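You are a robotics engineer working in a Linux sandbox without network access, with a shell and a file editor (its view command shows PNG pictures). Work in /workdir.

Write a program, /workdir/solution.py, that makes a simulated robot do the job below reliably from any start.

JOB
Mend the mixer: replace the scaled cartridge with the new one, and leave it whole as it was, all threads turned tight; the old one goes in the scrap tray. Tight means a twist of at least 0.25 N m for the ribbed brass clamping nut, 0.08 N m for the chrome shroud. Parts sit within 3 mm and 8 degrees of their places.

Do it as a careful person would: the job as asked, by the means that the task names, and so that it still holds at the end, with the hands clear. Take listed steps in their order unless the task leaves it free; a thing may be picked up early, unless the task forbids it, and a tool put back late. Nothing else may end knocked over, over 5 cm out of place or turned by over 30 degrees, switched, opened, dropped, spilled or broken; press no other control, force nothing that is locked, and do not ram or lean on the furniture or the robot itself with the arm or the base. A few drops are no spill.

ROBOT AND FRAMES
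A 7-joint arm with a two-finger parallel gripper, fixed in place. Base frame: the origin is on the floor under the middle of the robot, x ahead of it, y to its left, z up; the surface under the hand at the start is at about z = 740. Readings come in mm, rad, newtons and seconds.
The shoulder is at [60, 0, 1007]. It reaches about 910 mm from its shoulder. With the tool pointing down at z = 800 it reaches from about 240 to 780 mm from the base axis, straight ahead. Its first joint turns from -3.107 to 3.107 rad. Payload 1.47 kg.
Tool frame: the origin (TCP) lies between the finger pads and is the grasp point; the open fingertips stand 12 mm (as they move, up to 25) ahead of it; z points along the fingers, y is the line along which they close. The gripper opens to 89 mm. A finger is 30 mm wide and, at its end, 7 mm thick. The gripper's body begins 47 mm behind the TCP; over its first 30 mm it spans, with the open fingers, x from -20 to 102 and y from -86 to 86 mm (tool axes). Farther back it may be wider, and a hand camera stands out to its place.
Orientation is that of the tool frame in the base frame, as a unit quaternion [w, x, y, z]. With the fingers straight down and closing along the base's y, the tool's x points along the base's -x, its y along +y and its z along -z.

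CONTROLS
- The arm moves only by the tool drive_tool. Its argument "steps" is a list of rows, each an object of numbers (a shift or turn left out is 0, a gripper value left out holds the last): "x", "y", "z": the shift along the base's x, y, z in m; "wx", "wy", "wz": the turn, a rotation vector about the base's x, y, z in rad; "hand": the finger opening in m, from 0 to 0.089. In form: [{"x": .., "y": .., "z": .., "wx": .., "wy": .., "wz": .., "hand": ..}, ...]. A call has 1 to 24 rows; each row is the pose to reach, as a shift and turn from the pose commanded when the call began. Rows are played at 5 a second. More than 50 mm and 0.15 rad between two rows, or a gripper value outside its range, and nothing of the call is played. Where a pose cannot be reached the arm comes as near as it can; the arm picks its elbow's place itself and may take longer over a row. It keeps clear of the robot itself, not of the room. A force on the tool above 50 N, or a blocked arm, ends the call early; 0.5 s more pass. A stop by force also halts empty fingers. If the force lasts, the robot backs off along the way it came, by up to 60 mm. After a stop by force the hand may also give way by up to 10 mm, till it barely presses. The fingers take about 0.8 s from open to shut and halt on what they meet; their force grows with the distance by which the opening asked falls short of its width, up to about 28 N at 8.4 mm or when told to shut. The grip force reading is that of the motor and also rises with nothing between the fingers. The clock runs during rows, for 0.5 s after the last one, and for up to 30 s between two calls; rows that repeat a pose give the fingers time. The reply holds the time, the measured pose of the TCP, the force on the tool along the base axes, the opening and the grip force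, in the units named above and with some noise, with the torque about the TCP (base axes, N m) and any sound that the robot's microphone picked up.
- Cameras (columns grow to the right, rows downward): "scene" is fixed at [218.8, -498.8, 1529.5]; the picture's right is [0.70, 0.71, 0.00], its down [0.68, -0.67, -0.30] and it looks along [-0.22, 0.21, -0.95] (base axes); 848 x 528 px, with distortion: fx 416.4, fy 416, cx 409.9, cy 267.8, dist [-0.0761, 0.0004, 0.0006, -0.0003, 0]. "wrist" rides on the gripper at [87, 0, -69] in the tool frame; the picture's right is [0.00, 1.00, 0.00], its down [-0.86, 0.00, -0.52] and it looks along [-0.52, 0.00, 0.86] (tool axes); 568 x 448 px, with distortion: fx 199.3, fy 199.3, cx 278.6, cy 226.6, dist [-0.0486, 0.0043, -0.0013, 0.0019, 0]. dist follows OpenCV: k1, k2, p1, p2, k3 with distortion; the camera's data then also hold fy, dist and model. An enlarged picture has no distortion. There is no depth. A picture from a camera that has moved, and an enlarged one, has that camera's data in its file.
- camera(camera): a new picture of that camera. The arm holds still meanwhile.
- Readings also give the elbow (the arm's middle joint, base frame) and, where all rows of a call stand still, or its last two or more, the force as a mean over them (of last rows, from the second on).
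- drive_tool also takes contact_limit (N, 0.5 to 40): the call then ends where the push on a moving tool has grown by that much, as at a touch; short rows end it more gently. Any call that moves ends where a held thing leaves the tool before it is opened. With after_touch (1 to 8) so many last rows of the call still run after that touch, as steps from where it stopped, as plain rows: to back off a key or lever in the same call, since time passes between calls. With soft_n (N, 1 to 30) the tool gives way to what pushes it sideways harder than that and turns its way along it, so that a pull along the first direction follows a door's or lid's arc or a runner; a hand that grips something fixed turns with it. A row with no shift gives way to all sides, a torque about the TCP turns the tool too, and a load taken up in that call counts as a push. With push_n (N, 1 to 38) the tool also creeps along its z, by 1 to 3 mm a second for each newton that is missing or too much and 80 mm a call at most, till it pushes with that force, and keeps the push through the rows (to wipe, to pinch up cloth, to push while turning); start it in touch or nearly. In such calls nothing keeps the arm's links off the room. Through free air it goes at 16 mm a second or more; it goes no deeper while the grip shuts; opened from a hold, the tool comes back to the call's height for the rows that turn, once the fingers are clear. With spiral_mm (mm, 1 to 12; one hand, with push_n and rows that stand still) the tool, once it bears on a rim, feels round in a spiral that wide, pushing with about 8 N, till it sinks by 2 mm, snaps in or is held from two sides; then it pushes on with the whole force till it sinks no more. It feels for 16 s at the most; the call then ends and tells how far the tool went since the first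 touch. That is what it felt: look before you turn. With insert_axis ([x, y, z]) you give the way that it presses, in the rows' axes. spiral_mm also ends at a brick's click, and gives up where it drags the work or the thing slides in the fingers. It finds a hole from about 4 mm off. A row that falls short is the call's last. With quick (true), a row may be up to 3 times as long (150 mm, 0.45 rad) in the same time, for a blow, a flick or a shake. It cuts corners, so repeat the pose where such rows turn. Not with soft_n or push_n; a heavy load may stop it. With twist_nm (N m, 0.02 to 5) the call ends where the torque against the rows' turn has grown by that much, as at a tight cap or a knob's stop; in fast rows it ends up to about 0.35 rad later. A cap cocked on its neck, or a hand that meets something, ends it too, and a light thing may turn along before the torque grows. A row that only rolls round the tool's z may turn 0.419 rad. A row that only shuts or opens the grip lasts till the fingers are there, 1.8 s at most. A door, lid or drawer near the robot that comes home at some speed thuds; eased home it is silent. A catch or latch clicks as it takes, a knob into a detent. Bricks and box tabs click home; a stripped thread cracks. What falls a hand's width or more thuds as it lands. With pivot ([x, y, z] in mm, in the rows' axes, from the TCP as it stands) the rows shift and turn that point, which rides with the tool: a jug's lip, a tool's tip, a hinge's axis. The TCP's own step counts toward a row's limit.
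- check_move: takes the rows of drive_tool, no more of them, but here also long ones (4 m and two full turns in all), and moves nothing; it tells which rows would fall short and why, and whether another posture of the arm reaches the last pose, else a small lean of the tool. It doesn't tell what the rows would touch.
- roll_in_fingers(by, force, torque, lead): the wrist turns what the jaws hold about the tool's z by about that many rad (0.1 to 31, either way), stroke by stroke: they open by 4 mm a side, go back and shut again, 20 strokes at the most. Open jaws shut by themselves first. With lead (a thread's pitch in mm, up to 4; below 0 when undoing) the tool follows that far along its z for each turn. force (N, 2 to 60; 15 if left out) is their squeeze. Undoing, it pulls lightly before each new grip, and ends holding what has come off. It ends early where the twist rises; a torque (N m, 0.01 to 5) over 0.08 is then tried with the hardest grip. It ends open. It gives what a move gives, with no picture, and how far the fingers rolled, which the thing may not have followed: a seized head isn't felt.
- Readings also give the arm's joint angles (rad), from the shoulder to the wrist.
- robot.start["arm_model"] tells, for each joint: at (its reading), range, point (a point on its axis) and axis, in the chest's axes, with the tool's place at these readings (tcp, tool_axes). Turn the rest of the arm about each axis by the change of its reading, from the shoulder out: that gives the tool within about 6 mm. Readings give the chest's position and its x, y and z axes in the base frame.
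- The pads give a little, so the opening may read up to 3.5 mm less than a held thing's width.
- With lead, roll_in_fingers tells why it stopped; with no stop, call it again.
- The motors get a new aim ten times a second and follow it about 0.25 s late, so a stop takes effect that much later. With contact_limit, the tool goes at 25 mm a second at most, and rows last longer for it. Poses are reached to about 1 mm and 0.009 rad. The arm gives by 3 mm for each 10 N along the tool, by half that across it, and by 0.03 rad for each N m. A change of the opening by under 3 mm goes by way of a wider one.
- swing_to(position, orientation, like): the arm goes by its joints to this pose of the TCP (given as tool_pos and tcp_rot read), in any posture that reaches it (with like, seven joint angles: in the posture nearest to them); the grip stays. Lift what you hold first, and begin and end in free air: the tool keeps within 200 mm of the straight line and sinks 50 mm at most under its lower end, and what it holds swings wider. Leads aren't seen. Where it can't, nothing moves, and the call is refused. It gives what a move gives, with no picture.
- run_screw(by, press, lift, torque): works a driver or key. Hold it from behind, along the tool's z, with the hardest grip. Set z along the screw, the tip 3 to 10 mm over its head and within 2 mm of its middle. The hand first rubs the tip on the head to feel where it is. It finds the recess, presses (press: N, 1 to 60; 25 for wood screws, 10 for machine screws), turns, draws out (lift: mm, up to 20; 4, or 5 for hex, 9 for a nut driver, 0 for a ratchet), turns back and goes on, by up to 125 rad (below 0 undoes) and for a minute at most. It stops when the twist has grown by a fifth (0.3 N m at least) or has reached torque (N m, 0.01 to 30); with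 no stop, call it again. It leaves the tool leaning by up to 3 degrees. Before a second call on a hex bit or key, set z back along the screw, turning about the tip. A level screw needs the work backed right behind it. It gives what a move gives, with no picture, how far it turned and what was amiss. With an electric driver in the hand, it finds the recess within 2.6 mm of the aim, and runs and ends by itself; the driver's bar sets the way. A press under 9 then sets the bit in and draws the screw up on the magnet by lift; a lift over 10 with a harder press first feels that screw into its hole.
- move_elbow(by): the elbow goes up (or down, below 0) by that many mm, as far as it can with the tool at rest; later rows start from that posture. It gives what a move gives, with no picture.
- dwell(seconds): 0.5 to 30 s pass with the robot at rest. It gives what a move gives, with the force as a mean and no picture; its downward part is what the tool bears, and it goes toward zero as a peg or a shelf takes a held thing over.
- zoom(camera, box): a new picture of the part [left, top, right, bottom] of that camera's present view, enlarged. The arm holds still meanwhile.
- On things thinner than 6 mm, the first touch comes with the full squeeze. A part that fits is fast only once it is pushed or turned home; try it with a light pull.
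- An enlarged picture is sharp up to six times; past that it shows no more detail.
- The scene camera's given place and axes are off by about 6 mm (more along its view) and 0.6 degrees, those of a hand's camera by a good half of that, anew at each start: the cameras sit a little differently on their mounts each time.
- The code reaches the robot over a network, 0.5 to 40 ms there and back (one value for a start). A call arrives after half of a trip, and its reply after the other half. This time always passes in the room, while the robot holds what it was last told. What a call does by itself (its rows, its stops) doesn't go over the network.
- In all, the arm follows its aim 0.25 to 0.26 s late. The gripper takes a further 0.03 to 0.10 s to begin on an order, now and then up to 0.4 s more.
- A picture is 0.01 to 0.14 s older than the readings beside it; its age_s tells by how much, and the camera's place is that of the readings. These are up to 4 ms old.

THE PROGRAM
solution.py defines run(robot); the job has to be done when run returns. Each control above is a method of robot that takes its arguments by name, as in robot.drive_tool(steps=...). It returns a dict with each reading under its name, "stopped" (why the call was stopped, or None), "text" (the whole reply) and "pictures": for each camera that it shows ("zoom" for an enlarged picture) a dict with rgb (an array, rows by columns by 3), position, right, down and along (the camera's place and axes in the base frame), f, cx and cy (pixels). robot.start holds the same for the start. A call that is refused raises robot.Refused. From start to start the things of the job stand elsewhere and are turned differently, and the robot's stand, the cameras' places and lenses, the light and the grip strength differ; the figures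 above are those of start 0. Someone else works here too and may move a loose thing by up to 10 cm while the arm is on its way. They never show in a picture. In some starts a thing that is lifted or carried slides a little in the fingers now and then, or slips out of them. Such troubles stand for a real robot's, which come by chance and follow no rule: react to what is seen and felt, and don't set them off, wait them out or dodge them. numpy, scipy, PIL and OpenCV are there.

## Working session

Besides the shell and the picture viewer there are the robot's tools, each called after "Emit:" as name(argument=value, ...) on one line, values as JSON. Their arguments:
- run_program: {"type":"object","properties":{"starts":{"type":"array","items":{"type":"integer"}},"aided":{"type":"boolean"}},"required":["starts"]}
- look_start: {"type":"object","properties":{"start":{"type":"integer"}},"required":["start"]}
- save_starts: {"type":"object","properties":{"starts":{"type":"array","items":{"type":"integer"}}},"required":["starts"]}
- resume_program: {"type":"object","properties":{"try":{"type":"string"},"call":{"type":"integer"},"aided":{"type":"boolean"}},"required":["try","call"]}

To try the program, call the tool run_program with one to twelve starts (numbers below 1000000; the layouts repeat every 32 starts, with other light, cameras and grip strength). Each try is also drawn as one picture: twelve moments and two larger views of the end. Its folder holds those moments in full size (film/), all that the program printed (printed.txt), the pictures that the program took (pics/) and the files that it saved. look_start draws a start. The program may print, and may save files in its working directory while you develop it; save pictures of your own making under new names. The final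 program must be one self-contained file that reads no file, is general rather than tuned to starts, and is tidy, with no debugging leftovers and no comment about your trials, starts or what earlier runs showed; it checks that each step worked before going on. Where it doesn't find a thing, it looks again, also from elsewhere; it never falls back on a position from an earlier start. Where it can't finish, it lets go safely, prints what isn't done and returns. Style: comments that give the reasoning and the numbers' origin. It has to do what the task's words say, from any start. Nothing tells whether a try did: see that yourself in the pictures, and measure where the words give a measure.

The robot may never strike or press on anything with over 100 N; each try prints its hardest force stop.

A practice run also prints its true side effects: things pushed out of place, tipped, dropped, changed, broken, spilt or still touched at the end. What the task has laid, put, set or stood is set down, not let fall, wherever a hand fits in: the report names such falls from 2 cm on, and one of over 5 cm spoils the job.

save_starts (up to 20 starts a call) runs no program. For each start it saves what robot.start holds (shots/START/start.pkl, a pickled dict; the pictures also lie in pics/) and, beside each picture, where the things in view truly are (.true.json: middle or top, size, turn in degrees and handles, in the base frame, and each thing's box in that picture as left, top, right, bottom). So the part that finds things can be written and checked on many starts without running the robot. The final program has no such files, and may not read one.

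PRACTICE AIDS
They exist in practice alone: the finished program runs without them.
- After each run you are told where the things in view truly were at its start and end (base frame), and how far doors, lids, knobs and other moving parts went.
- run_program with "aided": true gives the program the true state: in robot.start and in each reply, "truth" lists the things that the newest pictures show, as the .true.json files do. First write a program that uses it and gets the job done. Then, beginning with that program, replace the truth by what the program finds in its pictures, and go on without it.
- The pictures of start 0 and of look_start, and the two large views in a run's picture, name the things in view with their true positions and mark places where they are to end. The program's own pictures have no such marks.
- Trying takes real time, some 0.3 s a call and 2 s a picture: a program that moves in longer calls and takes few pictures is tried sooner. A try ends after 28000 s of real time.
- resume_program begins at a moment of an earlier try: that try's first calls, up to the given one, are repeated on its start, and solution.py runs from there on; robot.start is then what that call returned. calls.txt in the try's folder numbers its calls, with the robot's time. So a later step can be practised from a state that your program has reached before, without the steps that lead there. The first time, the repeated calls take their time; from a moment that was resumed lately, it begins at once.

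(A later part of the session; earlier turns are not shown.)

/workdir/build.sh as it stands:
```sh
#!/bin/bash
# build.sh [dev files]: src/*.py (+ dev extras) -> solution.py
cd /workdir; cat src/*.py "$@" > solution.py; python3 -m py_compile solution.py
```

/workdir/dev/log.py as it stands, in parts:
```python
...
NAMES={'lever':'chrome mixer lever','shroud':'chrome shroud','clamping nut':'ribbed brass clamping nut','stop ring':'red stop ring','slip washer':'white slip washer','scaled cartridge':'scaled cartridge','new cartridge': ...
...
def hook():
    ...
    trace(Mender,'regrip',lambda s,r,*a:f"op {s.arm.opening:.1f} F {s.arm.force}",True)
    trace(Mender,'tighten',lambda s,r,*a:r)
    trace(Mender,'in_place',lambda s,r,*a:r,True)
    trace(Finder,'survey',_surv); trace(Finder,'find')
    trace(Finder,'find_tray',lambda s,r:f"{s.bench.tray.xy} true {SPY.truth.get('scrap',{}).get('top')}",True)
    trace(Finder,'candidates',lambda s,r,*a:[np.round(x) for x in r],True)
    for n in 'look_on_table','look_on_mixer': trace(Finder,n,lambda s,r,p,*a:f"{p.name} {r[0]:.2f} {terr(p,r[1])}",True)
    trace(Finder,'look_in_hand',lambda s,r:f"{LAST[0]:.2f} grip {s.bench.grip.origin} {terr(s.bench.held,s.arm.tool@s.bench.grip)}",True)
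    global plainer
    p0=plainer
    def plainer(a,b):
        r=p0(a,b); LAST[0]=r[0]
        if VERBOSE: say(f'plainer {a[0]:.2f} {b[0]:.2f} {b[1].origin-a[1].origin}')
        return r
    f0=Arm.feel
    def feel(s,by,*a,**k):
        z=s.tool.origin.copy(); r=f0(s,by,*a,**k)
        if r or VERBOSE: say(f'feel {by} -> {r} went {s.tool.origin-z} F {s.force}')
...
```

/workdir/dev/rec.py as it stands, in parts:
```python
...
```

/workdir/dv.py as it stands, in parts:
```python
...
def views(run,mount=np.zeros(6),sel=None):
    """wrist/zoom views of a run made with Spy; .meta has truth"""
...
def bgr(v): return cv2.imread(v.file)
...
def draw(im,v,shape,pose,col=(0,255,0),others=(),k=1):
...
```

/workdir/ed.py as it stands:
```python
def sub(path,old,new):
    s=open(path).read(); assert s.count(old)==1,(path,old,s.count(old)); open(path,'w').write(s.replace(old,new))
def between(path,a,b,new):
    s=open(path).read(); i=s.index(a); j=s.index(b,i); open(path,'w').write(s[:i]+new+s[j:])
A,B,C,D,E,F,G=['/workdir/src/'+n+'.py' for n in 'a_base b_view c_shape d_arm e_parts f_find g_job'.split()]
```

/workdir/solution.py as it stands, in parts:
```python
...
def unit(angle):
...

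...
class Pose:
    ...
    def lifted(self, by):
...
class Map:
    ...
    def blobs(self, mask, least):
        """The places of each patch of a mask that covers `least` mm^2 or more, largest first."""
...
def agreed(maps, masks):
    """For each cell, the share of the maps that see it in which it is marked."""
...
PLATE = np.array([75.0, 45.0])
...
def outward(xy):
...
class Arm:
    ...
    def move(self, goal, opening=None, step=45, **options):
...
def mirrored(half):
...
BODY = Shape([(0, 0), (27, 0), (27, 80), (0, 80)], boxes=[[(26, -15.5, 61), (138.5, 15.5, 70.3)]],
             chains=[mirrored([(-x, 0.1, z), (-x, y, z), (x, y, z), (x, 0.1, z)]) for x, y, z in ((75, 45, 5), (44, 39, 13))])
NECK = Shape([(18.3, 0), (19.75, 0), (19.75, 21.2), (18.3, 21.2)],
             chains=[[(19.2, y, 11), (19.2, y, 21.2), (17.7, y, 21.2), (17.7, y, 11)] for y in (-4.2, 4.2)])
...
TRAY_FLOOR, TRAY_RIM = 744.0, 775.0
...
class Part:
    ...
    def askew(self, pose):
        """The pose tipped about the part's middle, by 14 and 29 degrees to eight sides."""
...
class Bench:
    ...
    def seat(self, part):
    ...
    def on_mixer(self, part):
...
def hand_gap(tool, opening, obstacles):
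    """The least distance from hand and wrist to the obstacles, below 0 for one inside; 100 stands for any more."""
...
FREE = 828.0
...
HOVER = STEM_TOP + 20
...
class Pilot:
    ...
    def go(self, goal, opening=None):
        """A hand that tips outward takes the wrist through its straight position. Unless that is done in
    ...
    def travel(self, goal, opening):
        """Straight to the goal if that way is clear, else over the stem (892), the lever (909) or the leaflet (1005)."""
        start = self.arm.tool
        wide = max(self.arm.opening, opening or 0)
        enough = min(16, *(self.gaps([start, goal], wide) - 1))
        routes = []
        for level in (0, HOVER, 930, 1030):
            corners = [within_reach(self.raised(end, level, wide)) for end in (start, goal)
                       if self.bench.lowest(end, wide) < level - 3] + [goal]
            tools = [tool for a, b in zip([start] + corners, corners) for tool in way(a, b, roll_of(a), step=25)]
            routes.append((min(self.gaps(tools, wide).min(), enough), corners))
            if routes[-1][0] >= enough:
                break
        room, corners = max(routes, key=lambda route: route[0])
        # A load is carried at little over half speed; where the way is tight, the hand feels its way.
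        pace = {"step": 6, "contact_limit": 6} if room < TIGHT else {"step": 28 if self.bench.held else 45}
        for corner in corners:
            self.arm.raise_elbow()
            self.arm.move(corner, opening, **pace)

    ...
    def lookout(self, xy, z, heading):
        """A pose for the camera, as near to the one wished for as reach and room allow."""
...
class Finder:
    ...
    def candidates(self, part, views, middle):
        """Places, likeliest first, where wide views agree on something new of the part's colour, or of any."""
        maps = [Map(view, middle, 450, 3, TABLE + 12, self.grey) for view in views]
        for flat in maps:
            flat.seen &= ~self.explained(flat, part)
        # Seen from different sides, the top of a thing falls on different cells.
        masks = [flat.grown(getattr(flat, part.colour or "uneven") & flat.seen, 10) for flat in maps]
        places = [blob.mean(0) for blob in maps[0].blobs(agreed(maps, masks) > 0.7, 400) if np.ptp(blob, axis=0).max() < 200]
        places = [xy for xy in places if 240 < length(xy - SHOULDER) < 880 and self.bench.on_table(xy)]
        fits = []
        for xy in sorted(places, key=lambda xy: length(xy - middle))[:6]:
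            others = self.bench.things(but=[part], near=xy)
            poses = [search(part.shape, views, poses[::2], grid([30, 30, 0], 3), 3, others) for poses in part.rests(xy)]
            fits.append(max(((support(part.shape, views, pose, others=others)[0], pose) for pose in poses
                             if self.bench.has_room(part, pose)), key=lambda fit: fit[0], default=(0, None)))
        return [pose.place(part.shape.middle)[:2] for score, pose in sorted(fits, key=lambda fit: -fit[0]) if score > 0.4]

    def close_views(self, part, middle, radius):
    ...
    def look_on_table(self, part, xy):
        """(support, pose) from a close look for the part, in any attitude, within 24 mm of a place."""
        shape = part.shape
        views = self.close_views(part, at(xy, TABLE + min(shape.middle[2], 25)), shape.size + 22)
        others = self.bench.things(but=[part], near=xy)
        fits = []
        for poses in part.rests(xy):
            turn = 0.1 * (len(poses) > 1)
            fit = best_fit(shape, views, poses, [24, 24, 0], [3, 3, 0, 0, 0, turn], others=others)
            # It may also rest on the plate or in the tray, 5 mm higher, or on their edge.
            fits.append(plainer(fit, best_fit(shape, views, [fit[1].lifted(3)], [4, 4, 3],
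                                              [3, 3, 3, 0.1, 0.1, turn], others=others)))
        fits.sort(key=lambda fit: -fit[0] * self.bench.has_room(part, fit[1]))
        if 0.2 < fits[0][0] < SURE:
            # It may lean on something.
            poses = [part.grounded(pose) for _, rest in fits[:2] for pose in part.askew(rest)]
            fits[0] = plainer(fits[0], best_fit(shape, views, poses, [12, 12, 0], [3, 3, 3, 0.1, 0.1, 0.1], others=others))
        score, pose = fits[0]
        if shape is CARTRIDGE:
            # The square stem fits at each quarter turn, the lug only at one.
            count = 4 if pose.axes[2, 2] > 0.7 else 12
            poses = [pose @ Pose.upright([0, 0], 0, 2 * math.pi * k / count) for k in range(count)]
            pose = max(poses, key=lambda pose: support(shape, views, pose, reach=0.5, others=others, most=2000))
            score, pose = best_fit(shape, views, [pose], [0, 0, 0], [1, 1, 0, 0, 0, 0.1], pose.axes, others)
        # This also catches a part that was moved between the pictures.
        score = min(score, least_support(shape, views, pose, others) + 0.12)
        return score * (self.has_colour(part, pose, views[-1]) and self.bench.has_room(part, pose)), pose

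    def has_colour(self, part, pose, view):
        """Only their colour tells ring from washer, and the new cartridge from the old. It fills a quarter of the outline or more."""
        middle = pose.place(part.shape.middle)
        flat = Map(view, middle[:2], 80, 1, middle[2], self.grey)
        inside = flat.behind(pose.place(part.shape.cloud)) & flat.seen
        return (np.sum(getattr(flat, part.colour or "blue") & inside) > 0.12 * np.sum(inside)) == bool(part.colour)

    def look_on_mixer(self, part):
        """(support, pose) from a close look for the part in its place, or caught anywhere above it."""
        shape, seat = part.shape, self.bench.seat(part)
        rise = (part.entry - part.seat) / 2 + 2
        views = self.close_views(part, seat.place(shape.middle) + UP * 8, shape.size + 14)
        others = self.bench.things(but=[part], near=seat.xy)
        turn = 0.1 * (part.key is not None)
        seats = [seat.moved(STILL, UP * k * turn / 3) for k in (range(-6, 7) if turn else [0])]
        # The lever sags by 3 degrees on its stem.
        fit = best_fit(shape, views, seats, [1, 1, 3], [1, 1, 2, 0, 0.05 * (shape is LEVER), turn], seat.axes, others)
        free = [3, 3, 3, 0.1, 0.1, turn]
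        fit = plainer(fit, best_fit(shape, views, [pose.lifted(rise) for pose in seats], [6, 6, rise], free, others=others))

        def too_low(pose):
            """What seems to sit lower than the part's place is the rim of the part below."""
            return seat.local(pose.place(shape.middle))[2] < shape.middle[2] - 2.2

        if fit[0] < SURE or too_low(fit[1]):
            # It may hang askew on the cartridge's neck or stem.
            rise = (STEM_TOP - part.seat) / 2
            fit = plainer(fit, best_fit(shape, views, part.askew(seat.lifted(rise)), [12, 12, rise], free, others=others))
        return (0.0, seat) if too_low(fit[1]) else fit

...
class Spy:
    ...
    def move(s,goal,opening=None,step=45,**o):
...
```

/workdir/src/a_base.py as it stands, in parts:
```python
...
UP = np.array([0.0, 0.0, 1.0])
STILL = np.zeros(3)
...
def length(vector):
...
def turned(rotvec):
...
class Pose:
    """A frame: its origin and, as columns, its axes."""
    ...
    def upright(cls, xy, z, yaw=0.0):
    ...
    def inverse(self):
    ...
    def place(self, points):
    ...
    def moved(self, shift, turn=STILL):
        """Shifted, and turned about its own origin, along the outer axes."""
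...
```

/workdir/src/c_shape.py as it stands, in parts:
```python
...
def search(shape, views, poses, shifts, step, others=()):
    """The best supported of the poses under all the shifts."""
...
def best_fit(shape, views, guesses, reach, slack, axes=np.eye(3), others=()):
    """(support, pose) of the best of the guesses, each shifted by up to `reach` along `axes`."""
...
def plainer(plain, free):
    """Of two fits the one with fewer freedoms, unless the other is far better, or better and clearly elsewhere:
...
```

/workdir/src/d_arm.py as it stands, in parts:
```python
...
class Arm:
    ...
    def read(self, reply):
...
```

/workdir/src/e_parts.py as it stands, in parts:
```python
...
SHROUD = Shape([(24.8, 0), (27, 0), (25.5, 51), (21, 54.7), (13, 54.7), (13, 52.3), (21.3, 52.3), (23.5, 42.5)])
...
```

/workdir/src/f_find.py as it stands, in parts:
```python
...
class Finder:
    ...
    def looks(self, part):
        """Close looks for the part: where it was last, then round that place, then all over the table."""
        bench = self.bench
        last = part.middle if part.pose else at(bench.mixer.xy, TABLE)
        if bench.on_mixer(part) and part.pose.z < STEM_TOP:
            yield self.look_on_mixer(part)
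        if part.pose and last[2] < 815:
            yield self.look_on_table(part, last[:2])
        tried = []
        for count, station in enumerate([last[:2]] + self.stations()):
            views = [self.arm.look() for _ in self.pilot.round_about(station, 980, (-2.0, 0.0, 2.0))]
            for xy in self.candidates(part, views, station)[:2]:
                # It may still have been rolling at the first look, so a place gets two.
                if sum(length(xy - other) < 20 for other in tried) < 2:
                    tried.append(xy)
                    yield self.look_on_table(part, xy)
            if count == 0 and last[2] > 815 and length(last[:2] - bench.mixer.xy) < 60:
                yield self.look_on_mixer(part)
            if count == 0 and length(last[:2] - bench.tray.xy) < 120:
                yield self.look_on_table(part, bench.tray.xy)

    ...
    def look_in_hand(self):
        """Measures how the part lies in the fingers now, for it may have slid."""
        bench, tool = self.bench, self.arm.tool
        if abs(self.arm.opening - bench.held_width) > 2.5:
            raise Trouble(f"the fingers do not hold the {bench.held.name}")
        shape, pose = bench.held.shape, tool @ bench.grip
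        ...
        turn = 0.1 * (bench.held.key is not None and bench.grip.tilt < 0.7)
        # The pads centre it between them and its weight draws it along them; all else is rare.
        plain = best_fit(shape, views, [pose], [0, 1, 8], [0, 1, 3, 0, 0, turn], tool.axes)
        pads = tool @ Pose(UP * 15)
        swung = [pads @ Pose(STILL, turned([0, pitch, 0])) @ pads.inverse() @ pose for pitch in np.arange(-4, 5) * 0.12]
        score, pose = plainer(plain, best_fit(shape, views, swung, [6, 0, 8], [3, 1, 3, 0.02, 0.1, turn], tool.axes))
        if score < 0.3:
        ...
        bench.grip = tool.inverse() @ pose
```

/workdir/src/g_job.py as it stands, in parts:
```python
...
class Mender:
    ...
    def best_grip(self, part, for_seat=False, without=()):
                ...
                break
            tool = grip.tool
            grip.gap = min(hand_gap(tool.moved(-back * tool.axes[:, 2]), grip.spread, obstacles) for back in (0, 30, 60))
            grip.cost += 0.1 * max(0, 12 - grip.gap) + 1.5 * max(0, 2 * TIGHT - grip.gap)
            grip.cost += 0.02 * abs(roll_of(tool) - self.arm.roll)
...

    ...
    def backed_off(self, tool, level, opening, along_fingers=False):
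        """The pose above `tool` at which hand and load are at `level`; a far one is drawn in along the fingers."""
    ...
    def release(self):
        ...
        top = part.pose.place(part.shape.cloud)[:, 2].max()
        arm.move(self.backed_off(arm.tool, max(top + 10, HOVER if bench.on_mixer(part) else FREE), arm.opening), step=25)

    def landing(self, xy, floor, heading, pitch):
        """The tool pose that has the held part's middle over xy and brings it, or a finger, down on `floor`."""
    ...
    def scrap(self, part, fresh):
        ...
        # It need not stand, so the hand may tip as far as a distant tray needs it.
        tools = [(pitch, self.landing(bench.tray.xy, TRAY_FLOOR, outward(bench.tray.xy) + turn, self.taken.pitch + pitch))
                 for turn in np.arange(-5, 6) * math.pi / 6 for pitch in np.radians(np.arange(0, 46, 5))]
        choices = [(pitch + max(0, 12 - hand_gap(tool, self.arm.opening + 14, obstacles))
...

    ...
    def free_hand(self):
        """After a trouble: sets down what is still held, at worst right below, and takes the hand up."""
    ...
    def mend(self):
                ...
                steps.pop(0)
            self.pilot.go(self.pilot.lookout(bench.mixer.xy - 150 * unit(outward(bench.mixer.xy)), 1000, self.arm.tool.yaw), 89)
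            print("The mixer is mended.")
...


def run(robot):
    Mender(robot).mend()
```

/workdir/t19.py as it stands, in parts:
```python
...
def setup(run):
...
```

```bash
cd /workdir; cat t19.py | head -30; cat > t60.py <<'E'
from t44 import *
run='037_start5'; b,f,mount=setup(run)
v=views(run,mount,sel=lambda i,fn,m:m['n']==60)[0]
p=b.shroud; tool=v.tool
for yaw in (0,):
    grip=tool.inverse()@Pose.upright(tool.xy,tool.z-41,0)
    pose=tool@grip
    plain=best_fit(SHROUD,[v],[pose],[0,1,8],[0,1,3,0,0,0],tool.axes)
    pads=tool@Pose(UP*15)
    swung=[pads@Pose(STILL,turned([0,pitch,0]))@pads.inverse()@pose for pitch in np.arange(-4,5)*0.12]
    free=best_fit(SHROUD,[v],swung,[6,0,8],[3,1,3,0.02,0.1,0],tool.axes)
    print(plain[0],plain[1].origin,free[0],free[1].origin,math.degrees(free[1].tilt), math.degrees(tool.tilt))
im=cv2.resize(bgr(v),None,fx=1.5,fy=1.5)
cv2.imwrite('v/a.png',np.hstack([im,draw(im.copy(),v,SHROUD,free[1],k=1.5)]))
E
python3 t60.py
```

```text
from dv import *
import time
NAMES={'lever':'chrome mixer lever','shroud':'chrome shroud','clamping nut':'ribbed brass clamping nut','stop ring':'red stop ring','slip washer':'white slip washer','scaled cartridge':'scaled cartridge','new cartridge':'new cartridge'}
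class A: pass
def setup(run):
    V0=views(run,sel=lambda i,f,m:0<i<11); P=true_mixer(V0[0]); p,mount,off=calib([v for v in V0 if v.zoomed],P,[v for v in V0 if not v.zoomed])
    W=[v for v in V0 if not v.zoomed]
    for v in W: v.remount(mount)
    b=Bench(); b.mixer=Pose.upright(p[:2],740,p[2]); f=Finder(Pilot(A(),b)); f.grey=Map(W[0],p[:2],200,6,740).grey
    f.note_board(W); f.note_tray(W,p[:2],450)
    return b,f,mount
def from_truth(b,T):
    for q in b.parts:
        t=T.get(NAMES[q.name])
        if not t: q.pose=b.seat(q); continue
        c=np.array(t['centre'],float); yaw=math.radians(t['yaw'])
        if q is b.lever: q.pose=Pose.upright(c[:2]+28.6*unit(yaw),c[2]-16,yaw+math.pi)
        else: q.pose=Pose.upright(c[:2],c[2]-q.shape.middle[2],yaw)
if __name__=='__main__':
  run=sys.argv[1]; b,f,mount=setup(run)
  V=views(run,mount,sel=lambda i,fn,m:m['tag'].startswith('find ') and 'wrist' in fn)
  print(len(V))
  for k in range(0,len(V),3):
    W=V[k:k+3]; T=W[-1].truth; mid=np.mean([v.tool.xy for v in W],0); from_truth(b,T)
    print('station',mid,W[0].meta['n'])
    for q in b.parts:
        if q.pose.z>790 or (len(sys.argv)>2 and q.name not in sys.argv[2:]): continue
        true=q.middle[:2] if q is not b.lever else np.array(T[NAMES[q.name]]['centre'][:2]); t0=time.time()
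        f.candidates(q,W,mid); fits=sorted(f.dbg,key=lambda x:-x[0])
        print(f'  {q.name:17s} d={length(true-mid):4.0f}',' '.join(f"{s:.2f}{'*' if p is not None and length(p.place(q.shape.middle)[:2]-q.middle[:2])<20 else ''}" for s,p in fits),f'{time.time()-t0:.0f}s')
0.15622093569813655 [564.73 450.34 913.92] 0.2670288143056271 [580.24 449.35 907.33] 26.920181057273215 0.22909932120931592
```

View /workdir/v/a.png

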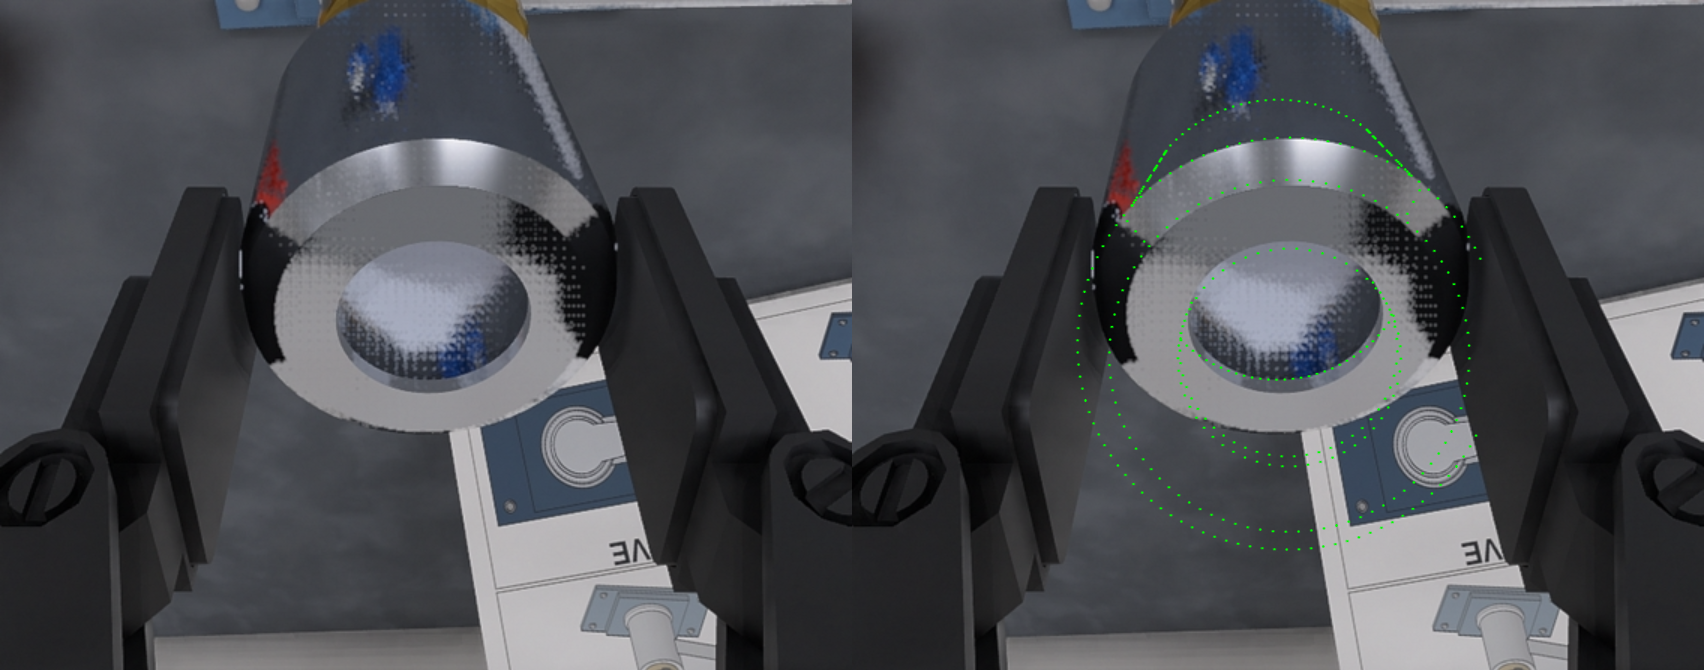

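```bash
cd /workdir; python3 - <<'E'
import re,glob,collections
D=collections.defaultdict(list)
for f in sorted(glob.glob('data/0[23]*/printed.txt')):
    part=None
    for l in open(f):
        m=re.search(r'(take_off|put_on|scrap) (.*) (True|False)',l)
        if m: part=m.group(2)
        m=re.search(r'= look_in_hand ([\d.]+) grip \[([^\]]*)\].*tilt ([\d.]+) \|',l)
        if m and float(m.group(3))<20:
            g=list(map(float,m.group(2).split())); D[part].append((g[2],float(m.group(1)),f[5:-12]))
        if 'not seen in' in l: print(f,l.strip())
import numpy as np
for p,v in D.items():
    z=np.array([x[0] for x in v]); md=np.median(z)
    print(p,len(v),'median',md,'slid',[(round(x[0]-md),x[1],x[2]) for x in v if abs(x[0]-md)>3.9])
E
```

```text
data/035_start2/printed.txt clamping nut: the clamping nut is not seen in the fingers
data/037_start5/printed.txt shroud: the shroud is not seen in the fingers
lever 80 median 25.95 slid [(5, 0.54, '032_start15'), (9, 0.61, '035_start13'), (9, 0.66, '035_start2'), (5, 0.62, '035_start2')]
shroud 75 median 39.5 slid [(7, 0.79, '028_start12'), (5, 0.68, '032_start13'), (6, 0.76, '032_start15'), (9, 0.75, '035_start5'), (11, 0.64, '036_start2')]
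stop ring 81 median 25.2 slid [(-7, 0.35, '024_start7'), (5, 0.86, '037_start2')]
clamping nut 74 median 27.95 slid [(4, 0.79, '025_start23'), (4, 0.66, '028_start9'), (10, 0.75, '032_start13'), (5, 0.66, '034_start5')]
slip washer 75 median 25.6 slid [(14, 0.81, '037_start5')]
scaled cartridge 44 median 59.2 slid [(-5, 0.59, '036_start27')]
new cartridge 45 median 60.1 slid [(5, 0.73, '025_start23'), (5, 0.66, '035_start13')]
```

```bash
cd /workdir; cp -r src src_037; python3 - <<'E'
from ed import *
sub(F,'''        # The pads centre it between them and its weight draws it along them; all else is rare.
        plain = best_fit(shape, views, [pose], [0, 1, 8], [0, 1, 3, 0, 0, turn], tool.axes)
        pads = tool @ Pose(UP * 15)
        swung = [pads @ Pose(STILL, turned([0, pitch, 0])) @ pads.inverse() @ pose for pitch in np.arange(-4, 5) * 0.12]
''','''        # The pads centre it between them and its weight draws it along them, a tall one by up to 24; all else is rare.
        slid = [pose.moved(by * tool.axes[:, 2]) for by in ([0] if bench.held.thin else [0, 16])]
        plain = best_fit(shape, views, slid, [0, 1, 8], [0, 1, 3, 0, 0, turn], tool.axes)
        pads = tool @ Pose(UP * 15)
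        swung = [pads @ Pose(STILL, turned([0, 0.12 * k, 0])) @ pads.inverse() @ pose for k in range(-4, 5) for pose in slid]
''')
sub(F,'''length(last[:2] - bench.mixer.xy) < 60:
                yield self.look_on_mixer''','''length(last[:2] - bench.mixer.xy) < 150:
                yield self.look_on_mixer''')
E
cat > t61.py <<'E'
# in-hand looks offline: new fit against the logged one
from t44 import *
import re
PLAN={'lever':26,'shroud':39.5,'stop ring':25.2,'clamping nut':28,'slip washer':25.6,'scaled cartridge':59.2,'new cartridge':60}
for run in sys.argv[1:]:
    b,f,mount=setup(run); log={}; part=None
    for l in open(f'data/{run}/printed.txt'):
        m=re.search(r'(take_off|put_on|scrap) (.*) (True|False)',l)
        if m: part=m.group(2)
        m=re.search(r'#(\d+) +free_hand',l)
        if m: log.setdefault(int(m.group(1)),(part,0,None,0,0))
        m=re.search(r'#(\d+) += look_in_hand ([\d.]+) grip \[([^\]]*)\].*yaw (\S+) tilt ([\d.]+) \|',l)
        if m and float(m.group(5))<8: log[int(m.group(1))]=(part,float(m.group(2)),np.array(list(map(float,m.group(3).split()))),float(m.group(4)),1)
    o=[]
    for v in views(run,mount,sel=lambda i,fn,m:m['tag'].startswith('look_in_hand') and m['n'] in log):
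        name,s0,g0,yaw,_=log[v.meta['n']]
        if v.tool.tilt>0.05: continue
        p=next(q for q in b.parts if q.name==name)
        if abs(v.opening-p.width)>2.5: continue
        f.arm.tool=v.tool; f.arm.opening=v.opening; f.arm.zoom=lambda *a:v
        b.held=p; b.held_width=p.width; b.grip=v.tool.inverse()@Pose.upright(v.tool.xy,v.tool.z-PLAN[name],math.radians(yaw))
        try: f.look_in_hand(); d=b.grip.origin-(g0 if g0 is not None else 0); r='' if length(d)<1.2 else f'{name} #{v.meta["n"]} {d} was {s0}'
        except Trouble as t: r=f'{name} #{v.meta["n"]} {t}'
        o.append(r)
    print(run,len(o),[x for x in o if x],flush=True)
E
(python3 t61.py 037_start5 037_start2 035_start2 035_start13 036_start2 034_start1 034_start5 > o1.txt 2>&1 &) ; python3 t61.py 032_start13 032_start15 033_start19 033_start20 034_start28 034_start29 034_start30 > o2.txt 2>&1; sleep 20; cat o1.txt o2.txt
```

```text
037_start5 11 ['shroud #60 [-2.31 -0.64 62.08] was 0']
037_start2 11 ['new cartridge #306 [-0.09  0.21 -1.34] was 0.58']
035_start2 10 ['new cartridge #281 [0.14 0.03 2.18] was 0.61']
035_start13 10 []
032_start13 12 []
032_start15 11 ['new cartridge #249 [-3.42 -0.14 -2.55] was 0.72']
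Traceback (most recent call last):
  File "/workdir/t61.py", line 6, in <module>
    b,f,mount=setup(run); log={}; part=None
              ~~~~~^^^^^
  File "/workdir/t19.py", line 6, in setup
    V0=views(run,sel=lambda i,f,m:0<i<11); P=true_mixer(V0[0]); p,mount,off=calib([v for v in V0 if v.zoomed],P,[v for v in V0 if not v.zoomed])
  File "/workdir/dv.py", line 14, in views
    assert len(fs)==len(meta),(len(fs),len(meta))
           ^^^^^^^^^^^^^^^^^^
AssertionError: (0, 63)
```

```bash
cd /workdir; grep -B6 -A6 "#249 " data/032_start15/printed.txt | cut -c1-190; grep "#306 " data/037_start2/printed.txt | cut -c1-190;  grep "#281 " data/035_start2/printed.txt | cut -c1-190; (python3 t61.py 034_start28 034_start29 034_start30 034_start31 > o2.txt 2>&1); cat o1.txt o2.txt
```

```text
 407.8 #237  put_on new cartridge True
 407.8 #237    find new cartridge
 422.7 #243      = look_on_table new cartridge 0.69 [ 617.8 -380.7  740. ] yaw 59.6 tilt 0.0 | err [ 0.5  0.6 -0.5] ttilt 0 dyaw 0.6 cpu 9.7
 422.7 #243    = in_place False cpu 0.0
 438.6 #246    = pick op 24.0 tool [ 617.5 -380.7  800.1] tilt 0 roll -1.43 cpu 0.4
 443.1 #247    insert 
 446.5 #249      = look_in_hand 0.72 grip [ 3.3  0.3 60.8] [ 646.  -220.2  910.5] yaw 134.4 tilt 6.5 | err [ 0.6 -0.2 -1.1] ttilt 0 dyaw 0.4 cpu 0.5
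 458.6 #256      feel [-0. -0. -8.] -> True went [ 0.3 -1.1 -4.4] F [ 0.  -0.4  0.6]
 466.3 #257      rest {'push_n': 10, 'spiral_mm': 3} went [ -0.4  -1.2 -20.2] F [-2.3  1.2  5.6] stopped in row 3: it sank and bears again, or is held from two sides; the comman | clock: 466
 467.4 #258      rest {'push_n': 15} went [ 1.2 -0.7 -0.5] F [-4.3  1.2  9.4]  | clock: 467.4
 467.4 #258    = insert [ 647.5 -222.9  818.9] yaw 135.0 tilt 2.0 | err [ 0.6 -1.1 -1.5] ttilt 0 dyaw -0.0 cpu 0.6
 470.6 #260  put_on new cartridge False
 470.6 #260    find new cartridge
 795.0 #306      = look_in_hand 0.58 grip [ 0.2 -0.1 59.6] [ 350.  -515.   911.4] yaw 89.1 tilt 0.3 | err [-0.1  0.5 -0.1] ttilt 0 dyaw -0.9 cpu 0.6
 720.6 #281      = look_in_hand 0.61 grip [ 0.1 -0.  59.4] [ 350.1 -514.5  912. ] yaw 90.2 tilt 0.1 | err [ 0.2 -0.   1.5] ttilt 0 dyaw -0.8 cpu 0.4
037_start5 11 ['shroud #60 [-2.31 -0.64 62.08] was 0']
037_start2 11 ['new cartridge #306 [-0.09  0.21 -1.34] was 0.58']
035_start2 10 ['new cartridge #281 [0.14 0.03 2.18] was 0.61']
035_start13 10 []
036_start2 10 []
034_start1 12 ['slip washer #113 [ 1.02  0.03 -1.1 ] was 0.7']
034_start5 12 ['lever #23 [-3.28  0.45  2.35] was 0.58', 'scaled cartridge #130 [-1.07  0.13  1.12] was 0.55']
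034_start28 12 ['new cartridge #165 [ 2.45  0.51 -5.06] was 0.71', 'lever #361 [ 1.05 -0.38 -0.73] was 0.59']
034_start29 12 ['scaled cartridge #135 [ 0.6  -0.3  -1.65] was 0.58']
034_start30 12 ['lever #26 [ 1.2  -0.18 -0.73] was 0.58', 'scaled cartridge #133 [ 1.31  0.18 -1.38] was 0.63', 'new cartridge #181 [-0.82 -0.13  1.  ] was 0.69']
034_start31 12 ['scaled cartridge #128 [-1.    0.29  0.97] was 0.61', 'new cartridge #154 [-1.62 -0.32  2.86] was 0.65']
```

```bash
cd /workdir; grep -B3 -A5 "#165 " data/034_start28/printed.txt | cut -c1-190; grep -B3 -A5 "#154 " data/034_start31/printed.txt | cut -c1-190;  grep -B2 -A3 "#23 " data/034_start5/printed.txt | cut -c1-190; echo; grep -h "= look_in_hand" data/03[2-7]*/printed.txt | awk '{for(i=1;i<=NF;i++) if($i=="tilt"){t=$(i+1)} else if($i=="ttilt"){tt=$(i+1)}; d=t-tt; if(d<0)d=-d; if(d>4 && tt<90) print}' | cut -c1-170
```

```text
 365.4 #155    = in_place False cpu 0.0
 386.0 #161    = pick op 23.9 tool [ 373.7 -401.4  800.3] tilt 0 roll 2.05 cpu 0.4
 390.5 #162    insert 
 397.6 #165      = look_in_hand 0.71 grip [-2.7 -0.6 63. ] [ 447.4 -564.7  908.5] yaw 88.9 tilt 1.2 | err [-3.3  0.7 -3. ] ttilt 0 dyaw -1.1 cpu 0.7
 400.3 #167      TEXT ['out of reach, approached as far as the arm can: row 1 (row 1: the arm is stretched; short by 5.0 mm and 0.0 rad)'] from [ 453.2 -563.   973. ] at [ 453.2 -563.   973.
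 412.5 #174      feel [-0. -0. -8.] -> True went [ 0.  -0.1 -5.1] F [ 0.1 -0.4  0.3]
 421.0 #175      rest {'push_n': 10, 'spiral_mm': 3} went [ -2.8   1.7 -22.4] F [-0.8  0.1  6.1] stopped in row 3: it sank and bears again, or is held from two sides; the comman | clock: 421
 422.2 #176      rest {'push_n': 15} went [-0.1 -0.4 -0.3] F [-2.2  2.8  9.3]  | clock: 422.2
 422.2 #176    = insert [ 447.8 -564.7  817.1] yaw 89.8 tilt 0.5 | err [-3.3  0.1 -3.4] ttilt 1 dyaw -1.2 cpu 0.8
 349.3 #147    = in_place False cpu 0.0
 368.9 #151    = pick op 23.7 tool [556.2 194.5 800.6] tilt 0 roll 1.71 cpu 0.6
 373.4 #152    insert 
 375.8 #154      = look_in_hand 0.65 grip [-0.4  0.  58.2] [564.8 300.5 912.8] yaw -179.5 tilt 0.2 | err [ 0.3 -0.4  2.3] ttilt 0 dyaw 0.5 cpu 0.5
 387.1 #159      feel [ -0.   -0.  -20.6] -> True went [  0.    0.7 -14.2] F [0.  0.2 0.4]
 388.2 #160      rest {'push_n': 15} went [0.9 0.2 0. ] F [-3.4 -1.7 10.4]  | clock: 388.2
 388.2 #160    = insert [565.2 300.6 822.4] yaw -179.9 tilt 0.1 | err [-0.3 -0.5  1.9] ttilt 0 dyaw 0.1 cpu 0.6
 392.1 #162  put_on new cartridge False
 392.1 #162    find new cartridge
  27.1 #17   take_off lever True
  55.9 #21     = pick op 43.8 tool [565.1 450.  901.4] tilt 0 roll -0.79 cpu 0.1
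  58.5 #23     = look_in_hand 0.58 grip [ 0.  -0.3 25.7] [564.3 449.2 911.4] yaw 89.9 tilt 0.0 | err [-0.7 -1.2  0.4] ttilt 3 dyaw -0.1 cpu 0.6
  58.5 #23     park 
  74.6 #28         feel [ -0.  -0. -22.] -> True went [  0.6   1.  -13.6] F [-0.2  0.5  0. ]
  77.9 #30       = set_down [454.4 310.  765.8] tilt 0 J [0.82, 0.26, -0.16, 2.08, 0.05, 0.8, 1.54] cpu 0.2
  77.9 #30   take_off shroud True

 446.5 #249      = look_in_hand 0.72 grip [ 3.3  0.3 60.8] [ 646.  -220.2  910.5] yaw 134.4 tilt 6.5 | err [ 0.6 -0.2 -1.1] ttilt 0 dyaw 0.4 cpu 0.5
 816.6 #361      = look_in_hand 0.55 grip [-1.6 -0.2 29.7] [615.9 296.6 908.1] yaw 91.0 tilt 6.1 | err [ 0.5 -3.6  0.1] ttilt 0 dyaw 0.0 cpu 1.0
```

```bash
cd /workdir; python3 - <<'E'
import re,glob,collections,numpy as np
D=collections.defaultdict(list)
for f in sorted(glob.glob('data/03[2-7]*/printed.txt')):
    part=None; L=open(f).read().splitlines()
    for i,l in enumerate(L):
        m=re.search(r'(take_off|put_on|scrap) (.*) (True|False)',l)
        if m: part=m.group(2); step=m.group(1)
        m=re.search(r'#(\d+) += look_in_hand ([\d.]+) grip \[([^\]]*)\].*tilt ([\d.]+) \| err \[([^\]]*)\] ttilt (\d+)',l)
        if m and (int(m.group(6))<20 or int(m.group(6))>170) and 'stale' not in l:
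            e=np.array(list(map(float,m.group(5).split()))); D[part].append((np.hypot(*e[:2]),step,m.group(2),m.group(4),m.group(6),f[5:-12],m.group(1),m.group(3)))
for p,v in D.items():
    print(p,len(v),'median %.1f'%np.median([x[0] for x in v]))
    for x in v:
        if x[0]>1.9: print('    ',round(x[0],1),*x[1:])
E
```

```text
lever 49 median 0.8
     3.8 take_off 0.62 0.3 3 032_start18 23 -3.1  0.  27.7
     1.9 put_on 0.50 0.4 3 032_start18 368  0.1  0.6 29.5
     3.6 put_on 0.55 6.1 0 034_start27 361 -1.6 -0.2 29.7
     1.9 take_off 0.51 0.0 3 035_start27 22 -0.6  0.9 23.3
     3.6 put_on 0.55 173.3 176 036_start5 643 -0.3  0.5 21.8
     2.8 put_on 0.55 175.1 176 037_start2 551 -5.5 -0.9 18.2
     3.8 take_off 0.58 0.6 3 037_start27 23 -3.4 -0.6 27.6
shroud 43 median 0.4
stop ring 42 median 0.4
     3.4 put_on 0.86 1.2 180 037_start2 426  5.5 -0.  30.4
clamping nut 48 median 0.4
slip washer 42 median 0.4
scaled cartridge 28 median 0.6
     2.6 scrap 0.59 1.7 0 036_start27 604  1.4  0.1 54.5
new cartridge 20 median 0.5
     2.9 put_on 0.71 1.1 0 032_start16 154 -1.3 -0.1 62.2
     2.7 put_on 0.74 1.2 0 032_start18 152 -1.5  0.1 61.8
     3.4 put_on 0.71 1.2 0 034_start28 165 -2.7 -0.6 63. 
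     3.2 put_on 0.69 1.2 0 034_start5 159 -1.5  0.2 62.4
```

```bash
cd /workdir; python3 - <<'E'
from ed import *
between(F,'''        plain = best_fit(shape, views, slid,''','''        if score < 0.3:''','''        score, pose = plain = best_fit(shape, views, slid, [0, 1, 8], [0, 1, 3, 0, 0, turn], tool.axes)
        # One picture tells distance to 3 mm only, so a fair fit is better left as it is.
        if score < 0.47:
            pads = tool @ Pose(UP * 15)
            swung = [pads @ Pose(STILL, turned([0, 0.12 * k, 0])) @ pads.inverse() @ p for k in range(-4, 5) for p in slid]
            score, pose = plainer(plain, best_fit(shape, views, swung, [6, 0, 8], [3, 1, 3, 0.02, 0.1, turn], tool.axes))
''')
E
tail -24 src/f_find.py
cat > t61.py <<'E'
# in-hand looks offline: new fit against the truth
from t44 import *
import re
PLAN={'lever':26,'shroud':39.5,'stop ring':25.2,'clamping nut':28,'slip washer':25.6,'scaled cartridge':59.2,'new cartridge':60}
bf=best_fit; SC=[]
def best_fit(*a,**k):
    r=bf(*a,**k); SC.append(round(r[0],2)); return r
import dv; dv.best_fit=best_fit
for run in sys.argv[1:]:
    if not glob.glob(f'data/{run}/pics/*.png'): continue
    b,f,mount=setup(run); log={}; part=None
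    for l in open(f'data/{run}/printed.txt'):
        m=re.search(r'(take_off|put_on|scrap) (.*) (True|False)',l)
        if m: part=m.group(2)
        m=re.search(r'#(\d+) += look_in_hand ([\d.]+) grip \[([^\]]*)\].*yaw (\S+) tilt ([\d.]+) \|',l)
        if m and float(m.group(5))<8: log[int(m.group(1))]=(part,float(m.group(2)),float(m.group(4)))
    o=[]
    for v in views(run,mount,sel=lambda i,fn,m:m['tag'].startswith('look_in_hand') and m['n'] in log):
        name,s0,yaw=log[v.meta['n']]
        if v.tool.tilt>0.05 or name not in ('lever','new cartridge','scaled cartridge'): continue
        p=next(q for q in b.parts if q.name==name)
        if abs(v.opening-p.width)>2.5: continue
        f.arm.tool=v.tool; f.arm.opening=v.opening; f.arm.zoom=lambda *a:v; SC.clear()
        b.held=p; b.held_width=p.width; b.grip=v.tool.inverse()@Pose.upright(v.tool.xy,v.tool.z-PLAN[name],math.radians(yaw))
        mid={'lever':[28.6,0,16]}.get(name,[1.5,0,35.5])
        try: f.look_in_hand(); e=(v.tool@b.grip).place(np.array(mid,float))-v.truth[NAMES[name]]['centre']; r=f'{name[:3]} {[float(s) for s in SC]} {length(e[:2]):.1f}/{e[2]:.0f}'
        except Trouble as t: r=f'{name} #{v.meta["n"]} {t}'
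        o.append(r)
    print(run,' | '.join(o),flush=True)
E
(python3 t61.py 037_start5 037_start2 037_start27 035_start2 035_start13 035_start27 036_start2 036_start27 034_start1 034_start5 > o1.txt 2>&1 &) ; python3 t61.py 032_start13 032_start15 032_start16 032_start18 034_start27 034_start28 034_start29 034_start30 034_start31 > o2.txt 2>&1; sleep 15; cat o1.txt o2.txt
```

```text
        if part.pose is None:
            raise Lost(f"the {part.name} was not found")

    def look_in_hand(self):
        """Measures how the part lies in the fingers now, for it may have slid."""
        bench, tool = self.bench, self.arm.tool
        if abs(self.arm.opening - bench.held_width) > 2.5:
            raise Trouble(f"the fingers do not hold the {bench.held.name}")
        shape, pose = bench.held.shape, tool @ bench.grip
        views = [self.arm.zoom(ball(pose.place(shape.middle), min(shape.size, 40) + 8))]
        turn = 0.1 * (bench.held.key is not None and bench.grip.tilt < 0.7)
        # The pads centre it between them and its weight draws it along them, a tall one by up to 24; all else is rare.
        slid = [pose.moved(by * tool.axes[:, 2]) for by in ([0] if bench.held.thin else [0, 16])]
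        score, pose = plain = best_fit(shape, views, slid, [0, 1, 8], [0, 1, 3, 0, 0, turn], tool.axes)
        # One picture tells distance to 3 mm only, so a fair fit is better left as it is.
        if score < 0.47:
            pads = tool @ Pose(UP * 15)
            swung = [pads @ Pose(STILL, turned([0, 0.12 * k, 0])) @ pads.inverse() @ p for k in range(-4, 5) for p in slid]
            score, pose = plainer(plain, best_fit(shape, views, swung, [6, 0, 8], [3, 1, 3, 0.02, 0.1, turn], tool.axes))
        if score < 0.3:
            raise Trouble(f"the {bench.held.name} is not seen in the fingers")
        bench.grip = tool.inverse() @ pose


037_start5 lev [0.61] 1.1/1 | new [0.61] 0.5/1 | lev [0.61] 0.6/-1
037_start2 lev [0.6] 1.0/0 | new [0.63] 0.6/1 | lev [0.55] 0.9/-1
037_start27 lev [0.46, 0.43] 0.3/3
035_start2 lev [0.62] 1.2/1 | new [0.61] 0.2/-1 | lev [0.58] 0.4/0
035_start13 lev [0.61] 0.7/1 | sca [0.54] 1.0/2 | new [0.67] 0.5/-0
035_start27 lev [0.51] 0.9/1
036_start2 lev [0.61] 0.6/2 | sca [0.53] 0.3/2 | new [0.61] 0.6/2
036_start27 lev [0.53] 0.4/1 | sca [0.54] 0.9/-0 | sca [0.55] 0.6/3 | sca [0.57] 0.5/2 | sca [0.56] 0.4/-0 | sca [0.49] 0.1/1 | sca [0.57] 0.5/2 | sca [0.55] 0.6/1 | sca [0.51] 1.0/2 | sca [0.54] 0.5/1 | sca [0.53] 0.2/1 | sca [0.59] 0.4/0 | sca [0.52] 0.4/1
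034_start1 lev [0.61] 1.0/1 | sca [0.67] 0.3/1 | new [0.66] 0.7/1 | lev [0.6] 0.5/-0
034_start5 lev [0.58] 1.4/0 | sca [0.55] 1.1/3 | new [0.64] 0.7/2 | lev [0.61] 0.4/-2
032_start13 lev [0.6] 1.0/1 | sca [0.61] 0.9/0 | new [0.66] 0.1/-0 | lev [0.59] 0.5/-0
032_start15 lev [0.55] 0.8/0 | sca [0.62] 0.7/1 | new [0.68] 0.3/2
032_start16 lev [0.57] 0.3/1 | sca [0.52] 1.2/2 | new [0.66] 0.9/1 | lev [0.52] 1.1/1
032_start18 lev [0.59] 1.1/1 | sca [0.56] 0.7/1 | new [0.67] 0.7/2 | lev [0.61] 0.6/-0 | lev [0.53] 2.0/4
034_start27 lev [0.55] 0.7/1 | sca [0.51] 0.6/1 | new [0.63] 0.7/-1 | lev [0.55] 0.5/0
034_start28 lev [0.56] 0.3/2 | sca [0.52] 1.3/2 | new [0.66] 0.2/2 | lev [0.54] 1.2/0
034_start29 lev [0.55] 0.6/0 | sca [0.56] 0.4/2 | new [0.7] 0.1/-0 | lev [0.6] 0.4/-1
034_start30 lev [0.55] 0.4/1 | sca [0.57] 0.3/0 | new [0.75] 0.7/-1 | lev [0.6] 0.8/-1
034_start31 lev [0.57] 1.4/0 | sca [0.64] 1.5/-0 | new [0.65] 0.7/3 | lev [0.63] 0.3/-1
```

```bash
cd /workdir; ./build.sh; awk 'length>120{print FILENAME":"FNR": "length}' src/*.py; python3 -m pyflakes solution.py 2>&1 | head; python3 - <<'E'
import ast,re,collections
src=open('/workdir/solution.py').read(); t=ast.parse(src)
names=[n.name for n in ast.walk(t) if isinstance(n,(ast.FunctionDef,ast.ClassDef))]
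names+=[x.id for n in t.body if isinstance(n,ast.Assign) for g in n.targets for x in ast.walk(g) if isinstance(x,ast.Name)]
names+=[n.attr for n in ast.walk(t) if isinstance(n,ast.Attribute) and isinstance(n.ctx,ast.Store)]
for n in sorted(set(names)):
    if len(re.findall(r'\b'+n+r'\b',src))<2: print('unused',n)
E
head -5 solution.py
```

```text
src/e_parts.py:10: 126
src/f_find.py:64: 121
src/f_find.py:261: 125
src/f_find.py:269: 122
src/f_find.py:295: 123
src/f_find.py:308: 134
src/f_find.py:325: 124
src/f_find.py:334: 122
src/f_find.py:385: 123
src/f_find.py:386: 121
src/g_job.py:102: 121
src/g_job.py:188: 121
src/g_job.py:395: 122
src/g_job.py:483: 128
python3.13: No module named pyflakes
unused __matmul__
import contextlib
import dataclasses
import itertools
import math
```

```bash
cd /workdir; python3 - <<'E'
from ed import *
sub(A,'''import contextlib
''','''"""Mends the mixer: takes off lever, shroud, stop ring, clamping nut and slip washer, puts the scaled
cartridge in the scrap tray, fits the new one and builds the mixer up again, with both threads tight.

Things are found by fitting their shapes to the edges in the hand camera's pictures. Each part is looked
for afresh before it is taken from the table, measured in the fingers, and looked at again in its place.
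"""
import contextlib
''')
sub(E,'''             chains=[mirrored([(-x, 0.1, z), (-x, y, z), (x, y, z), (x, 0.1, z)]) for x, y, z in ((75, 45, 5), (44, 39, 13))])''',
'''             chains=[mirrored([(-x, 0.1, z), (-x, y, z), (x, y, z), (x, 0.1, z)])
                     for x, y, z in ((*PLATE, 5), (44, 39, 13))])''')
sub(F,'''        """Straight to the goal if that way is clear, else over the stem (892), the lever (909) or the leaflet (1005)."""''',
'''        """Straight to the goal if that way is clear, else over stem (892), lever (909) or leaflet (1005)."""''')
sub(F,'''        places = [blob.mean(0) for blob in maps[0].blobs(agreed(maps, masks) > 0.7, 400) if np.ptp(blob, axis=0).max() < 200]
''','''        blobs = maps[0].blobs(agreed(maps, masks) > 0.7, 400)
        places = [blob.mean(0) for blob in blobs if np.ptp(blob, axis=0).max() < 200]
''')
sub(F,'''        return [pose.place(part.shape.middle)[:2] for score, pose in sorted(fits, key=lambda fit: -fit[0]) if score > 0.4]
''','''        fits.sort(key=lambda fit: -fit[0])
        return [pose.place(part.shape.middle)[:2] for score, pose in fits if score > 0.4]
''')
sub(F,'''            fits[0] = plainer(fits[0], best_fit(shape, views, poses, [12, 12, 0], [3, 3, 3, 0.1, 0.1, 0.1], others=others))
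''','''            leaning = best_fit(shape, views, poses, [12, 12, 0], [3, 3, 3, 0.1, 0.1, 0.1], others=others)
            fits[0] = plainer(fits[0], leaning)
''')
sub(F,'''for _, rest in fits[:2] for pose''','''for _, rest in fits[:3] for pose''')
sub(F,'''        """Only their colour tells ring from washer, and the new cartridge from the old. It fills a quarter of the outline or more."""''',
'''        """Only their colour tells ring from washer, and the new cartridge from the old.
        It fills a quarter of the outline or more; half of that will do."""''')
sub(F,'''        fit = plainer(fit, best_fit(shape, views, [pose.lifted(rise) for pose in seats], [6, 6, rise], free, others=others))
''','''        caught = [pose.lifted(rise) for pose in seats]
        fit = plainer(fit, best_fit(shape, views, caught, [6, 6, rise], free, others=others))
''')
sub(F,'''            fit = plainer(fit, best_fit(shape, views, part.askew(seat.lifted(rise)), [12, 12, rise], free, others=others))
''','''            hung = part.askew(seat.lifted(rise))
            fit = plainer(fit, best_fit(shape, views, hung, [12, 12, rise], free, others=others))
''')
between(F,'''            pads = tool @ Pose(UP * 15)
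''','''        if score < 0.3:''','''            pads = tool @ Pose(UP * 15)
            swings = [pads @ Pose(STILL, turned([0, 0.12 * k, 0])) @ pads.inverse() for k in range(-4, 5)]
            swung = [swing @ pose for swing in swings for pose in slid]
            free = best_fit(shape, views, swung, [6, 0, 8], [3, 1, 3, 0.02, 0.1, turn], tool.axes)
            score, pose = plainer(plain, free)
''')
sub(G,'''            grip.gap = min(hand_gap(tool.moved(-back * tool.axes[:, 2]), grip.spread, obstacles) for back in (0, 30, 60))
''','''            approach = [tool.moved(-back * tool.axes[:, 2]) for back in (0, 30, 60)]
            grip.gap = min(hand_gap(pose, grip.spread, obstacles) for pose in approach)
''')
sub(G,'''        arm.move(self.backed_off(arm.tool, max(top + 10, HOVER if bench.on_mixer(part) else FREE), arm.opening), step=25)
''','''        level = max(top + 10, HOVER if bench.on_mixer(part) else FREE)
        arm.move(self.backed_off(arm.tool, level, arm.opening), step=25)
''')
sub(G,'''        tools = [(pitch, self.landing(bench.tray.xy, TRAY_FLOOR, outward(bench.tray.xy) + turn, self.taken.pitch + pitch))
''','''        xy = bench.tray.xy
        tools = [(pitch, self.landing(xy, TRAY_FLOOR, outward(xy) + turn, self.taken.pitch + pitch))
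''')
between(G,'''            self.pilot.go(self.pilot.lookout(bench.mixer.xy - 150''','''

def run(robot):''','''            clear = bench.mixer.xy - 150 * unit(outward(bench.mixer.xy))
            with contextlib.suppress(Trouble):
                self.pilot.go(self.pilot.lookout(clear, 1000, self.arm.tool.yaw), 89)
            print("The mixer is mended.")
        except Exception as trouble:
            # Whatever has gone wrong, nothing is to be left in the fingers.
            self.free_hand()
            print(f"Stopped: {trouble}. Not done: {'; '.join(step[0] for step in steps)}.")
''')
E
tail -30 src/g_job.py; awk 'length>120{print FILENAME":"FNR": "length}' src/*.py; ./build.sh dev/rec.py dev/log.py; grep -n "Exception" solution.py
```

```text
            except Lost:
                raise
            except Trouble as trouble:
                print(f"{part.name}: {trouble}")
                self.free_hand()
        raise Trouble("it did not work in fourteen goes")

    def mend(self):
        bench = self.bench
        steps = [(f"take off the {part.name}", self.take_off, part) for part in bench.cover]
        steps.append((f"put the {bench.old.name} in the scrap tray", self.scrap, bench.old))
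        steps += [(f"fit the {part.name}", self.put_on, part) for part in [bench.new] + bench.cover[::-1]]
        steps.append((f"check that the {bench.old.name} is in the tray", self.scrap, bench.old))
        try:
            self.finder.survey()
            while steps:
                self.see_through(*steps[0][1:])
                steps.pop(0)
            clear = bench.mixer.xy - 150 * unit(outward(bench.mixer.xy))
            with contextlib.suppress(Trouble):
                self.pilot.go(self.pilot.lookout(clear, 1000, self.arm.tool.yaw), 89)
            print("The mixer is mended.")
        except Exception as trouble:
            # Whatever has gone wrong, nothing is to be left in the fingers.
            self.free_hand()
            print(f"Stopped: {trouble}. Not done: {'; '.join(step[0] for step in steps)}.")


def run(robot):
    Mender(robot).mend()
25:class Trouble(Exception):
1836:        except Exception as trouble:
1941:    except Exception: _tb.print_exc(file=__import__('sys').stdout)
```

```bash
cd /workdir; python3 - <<'E'
from ed import *
sub(G,'''            with contextlib.suppress(Trouble):
                self.pilot.go(self.pilot.lookout(clear, 1000, self.arm.tool.yaw), 89)
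''','''            self.pilot.go(self.pilot.lookout(clear, 1000, self.arm.tool.yaw), 89)
''')
sub(G,'''            print(f"Stopped: {trouble}. Not done: {'; '.join(step[0] for step in steps)}.")''',
'''            left = [step[0] for step in steps] + ["take the hand well clear"]
            print(f"Stopped: {trouble}. Not done: {'; '.join(left)}.")''')
sub('dev/log.py','''    global plainer
''','''    s0=Mender.see_through
    def see(s,*a):
        try: s0(s,*a)
        except Trouble: raise
        except Exception: _tb.print_exc(file=__import__('sys').stdout); raise
    Mender.see_through=see
    global plainer
''')
E
./build.sh dev/rec.py dev/log.py
```

```text
(no output)
```

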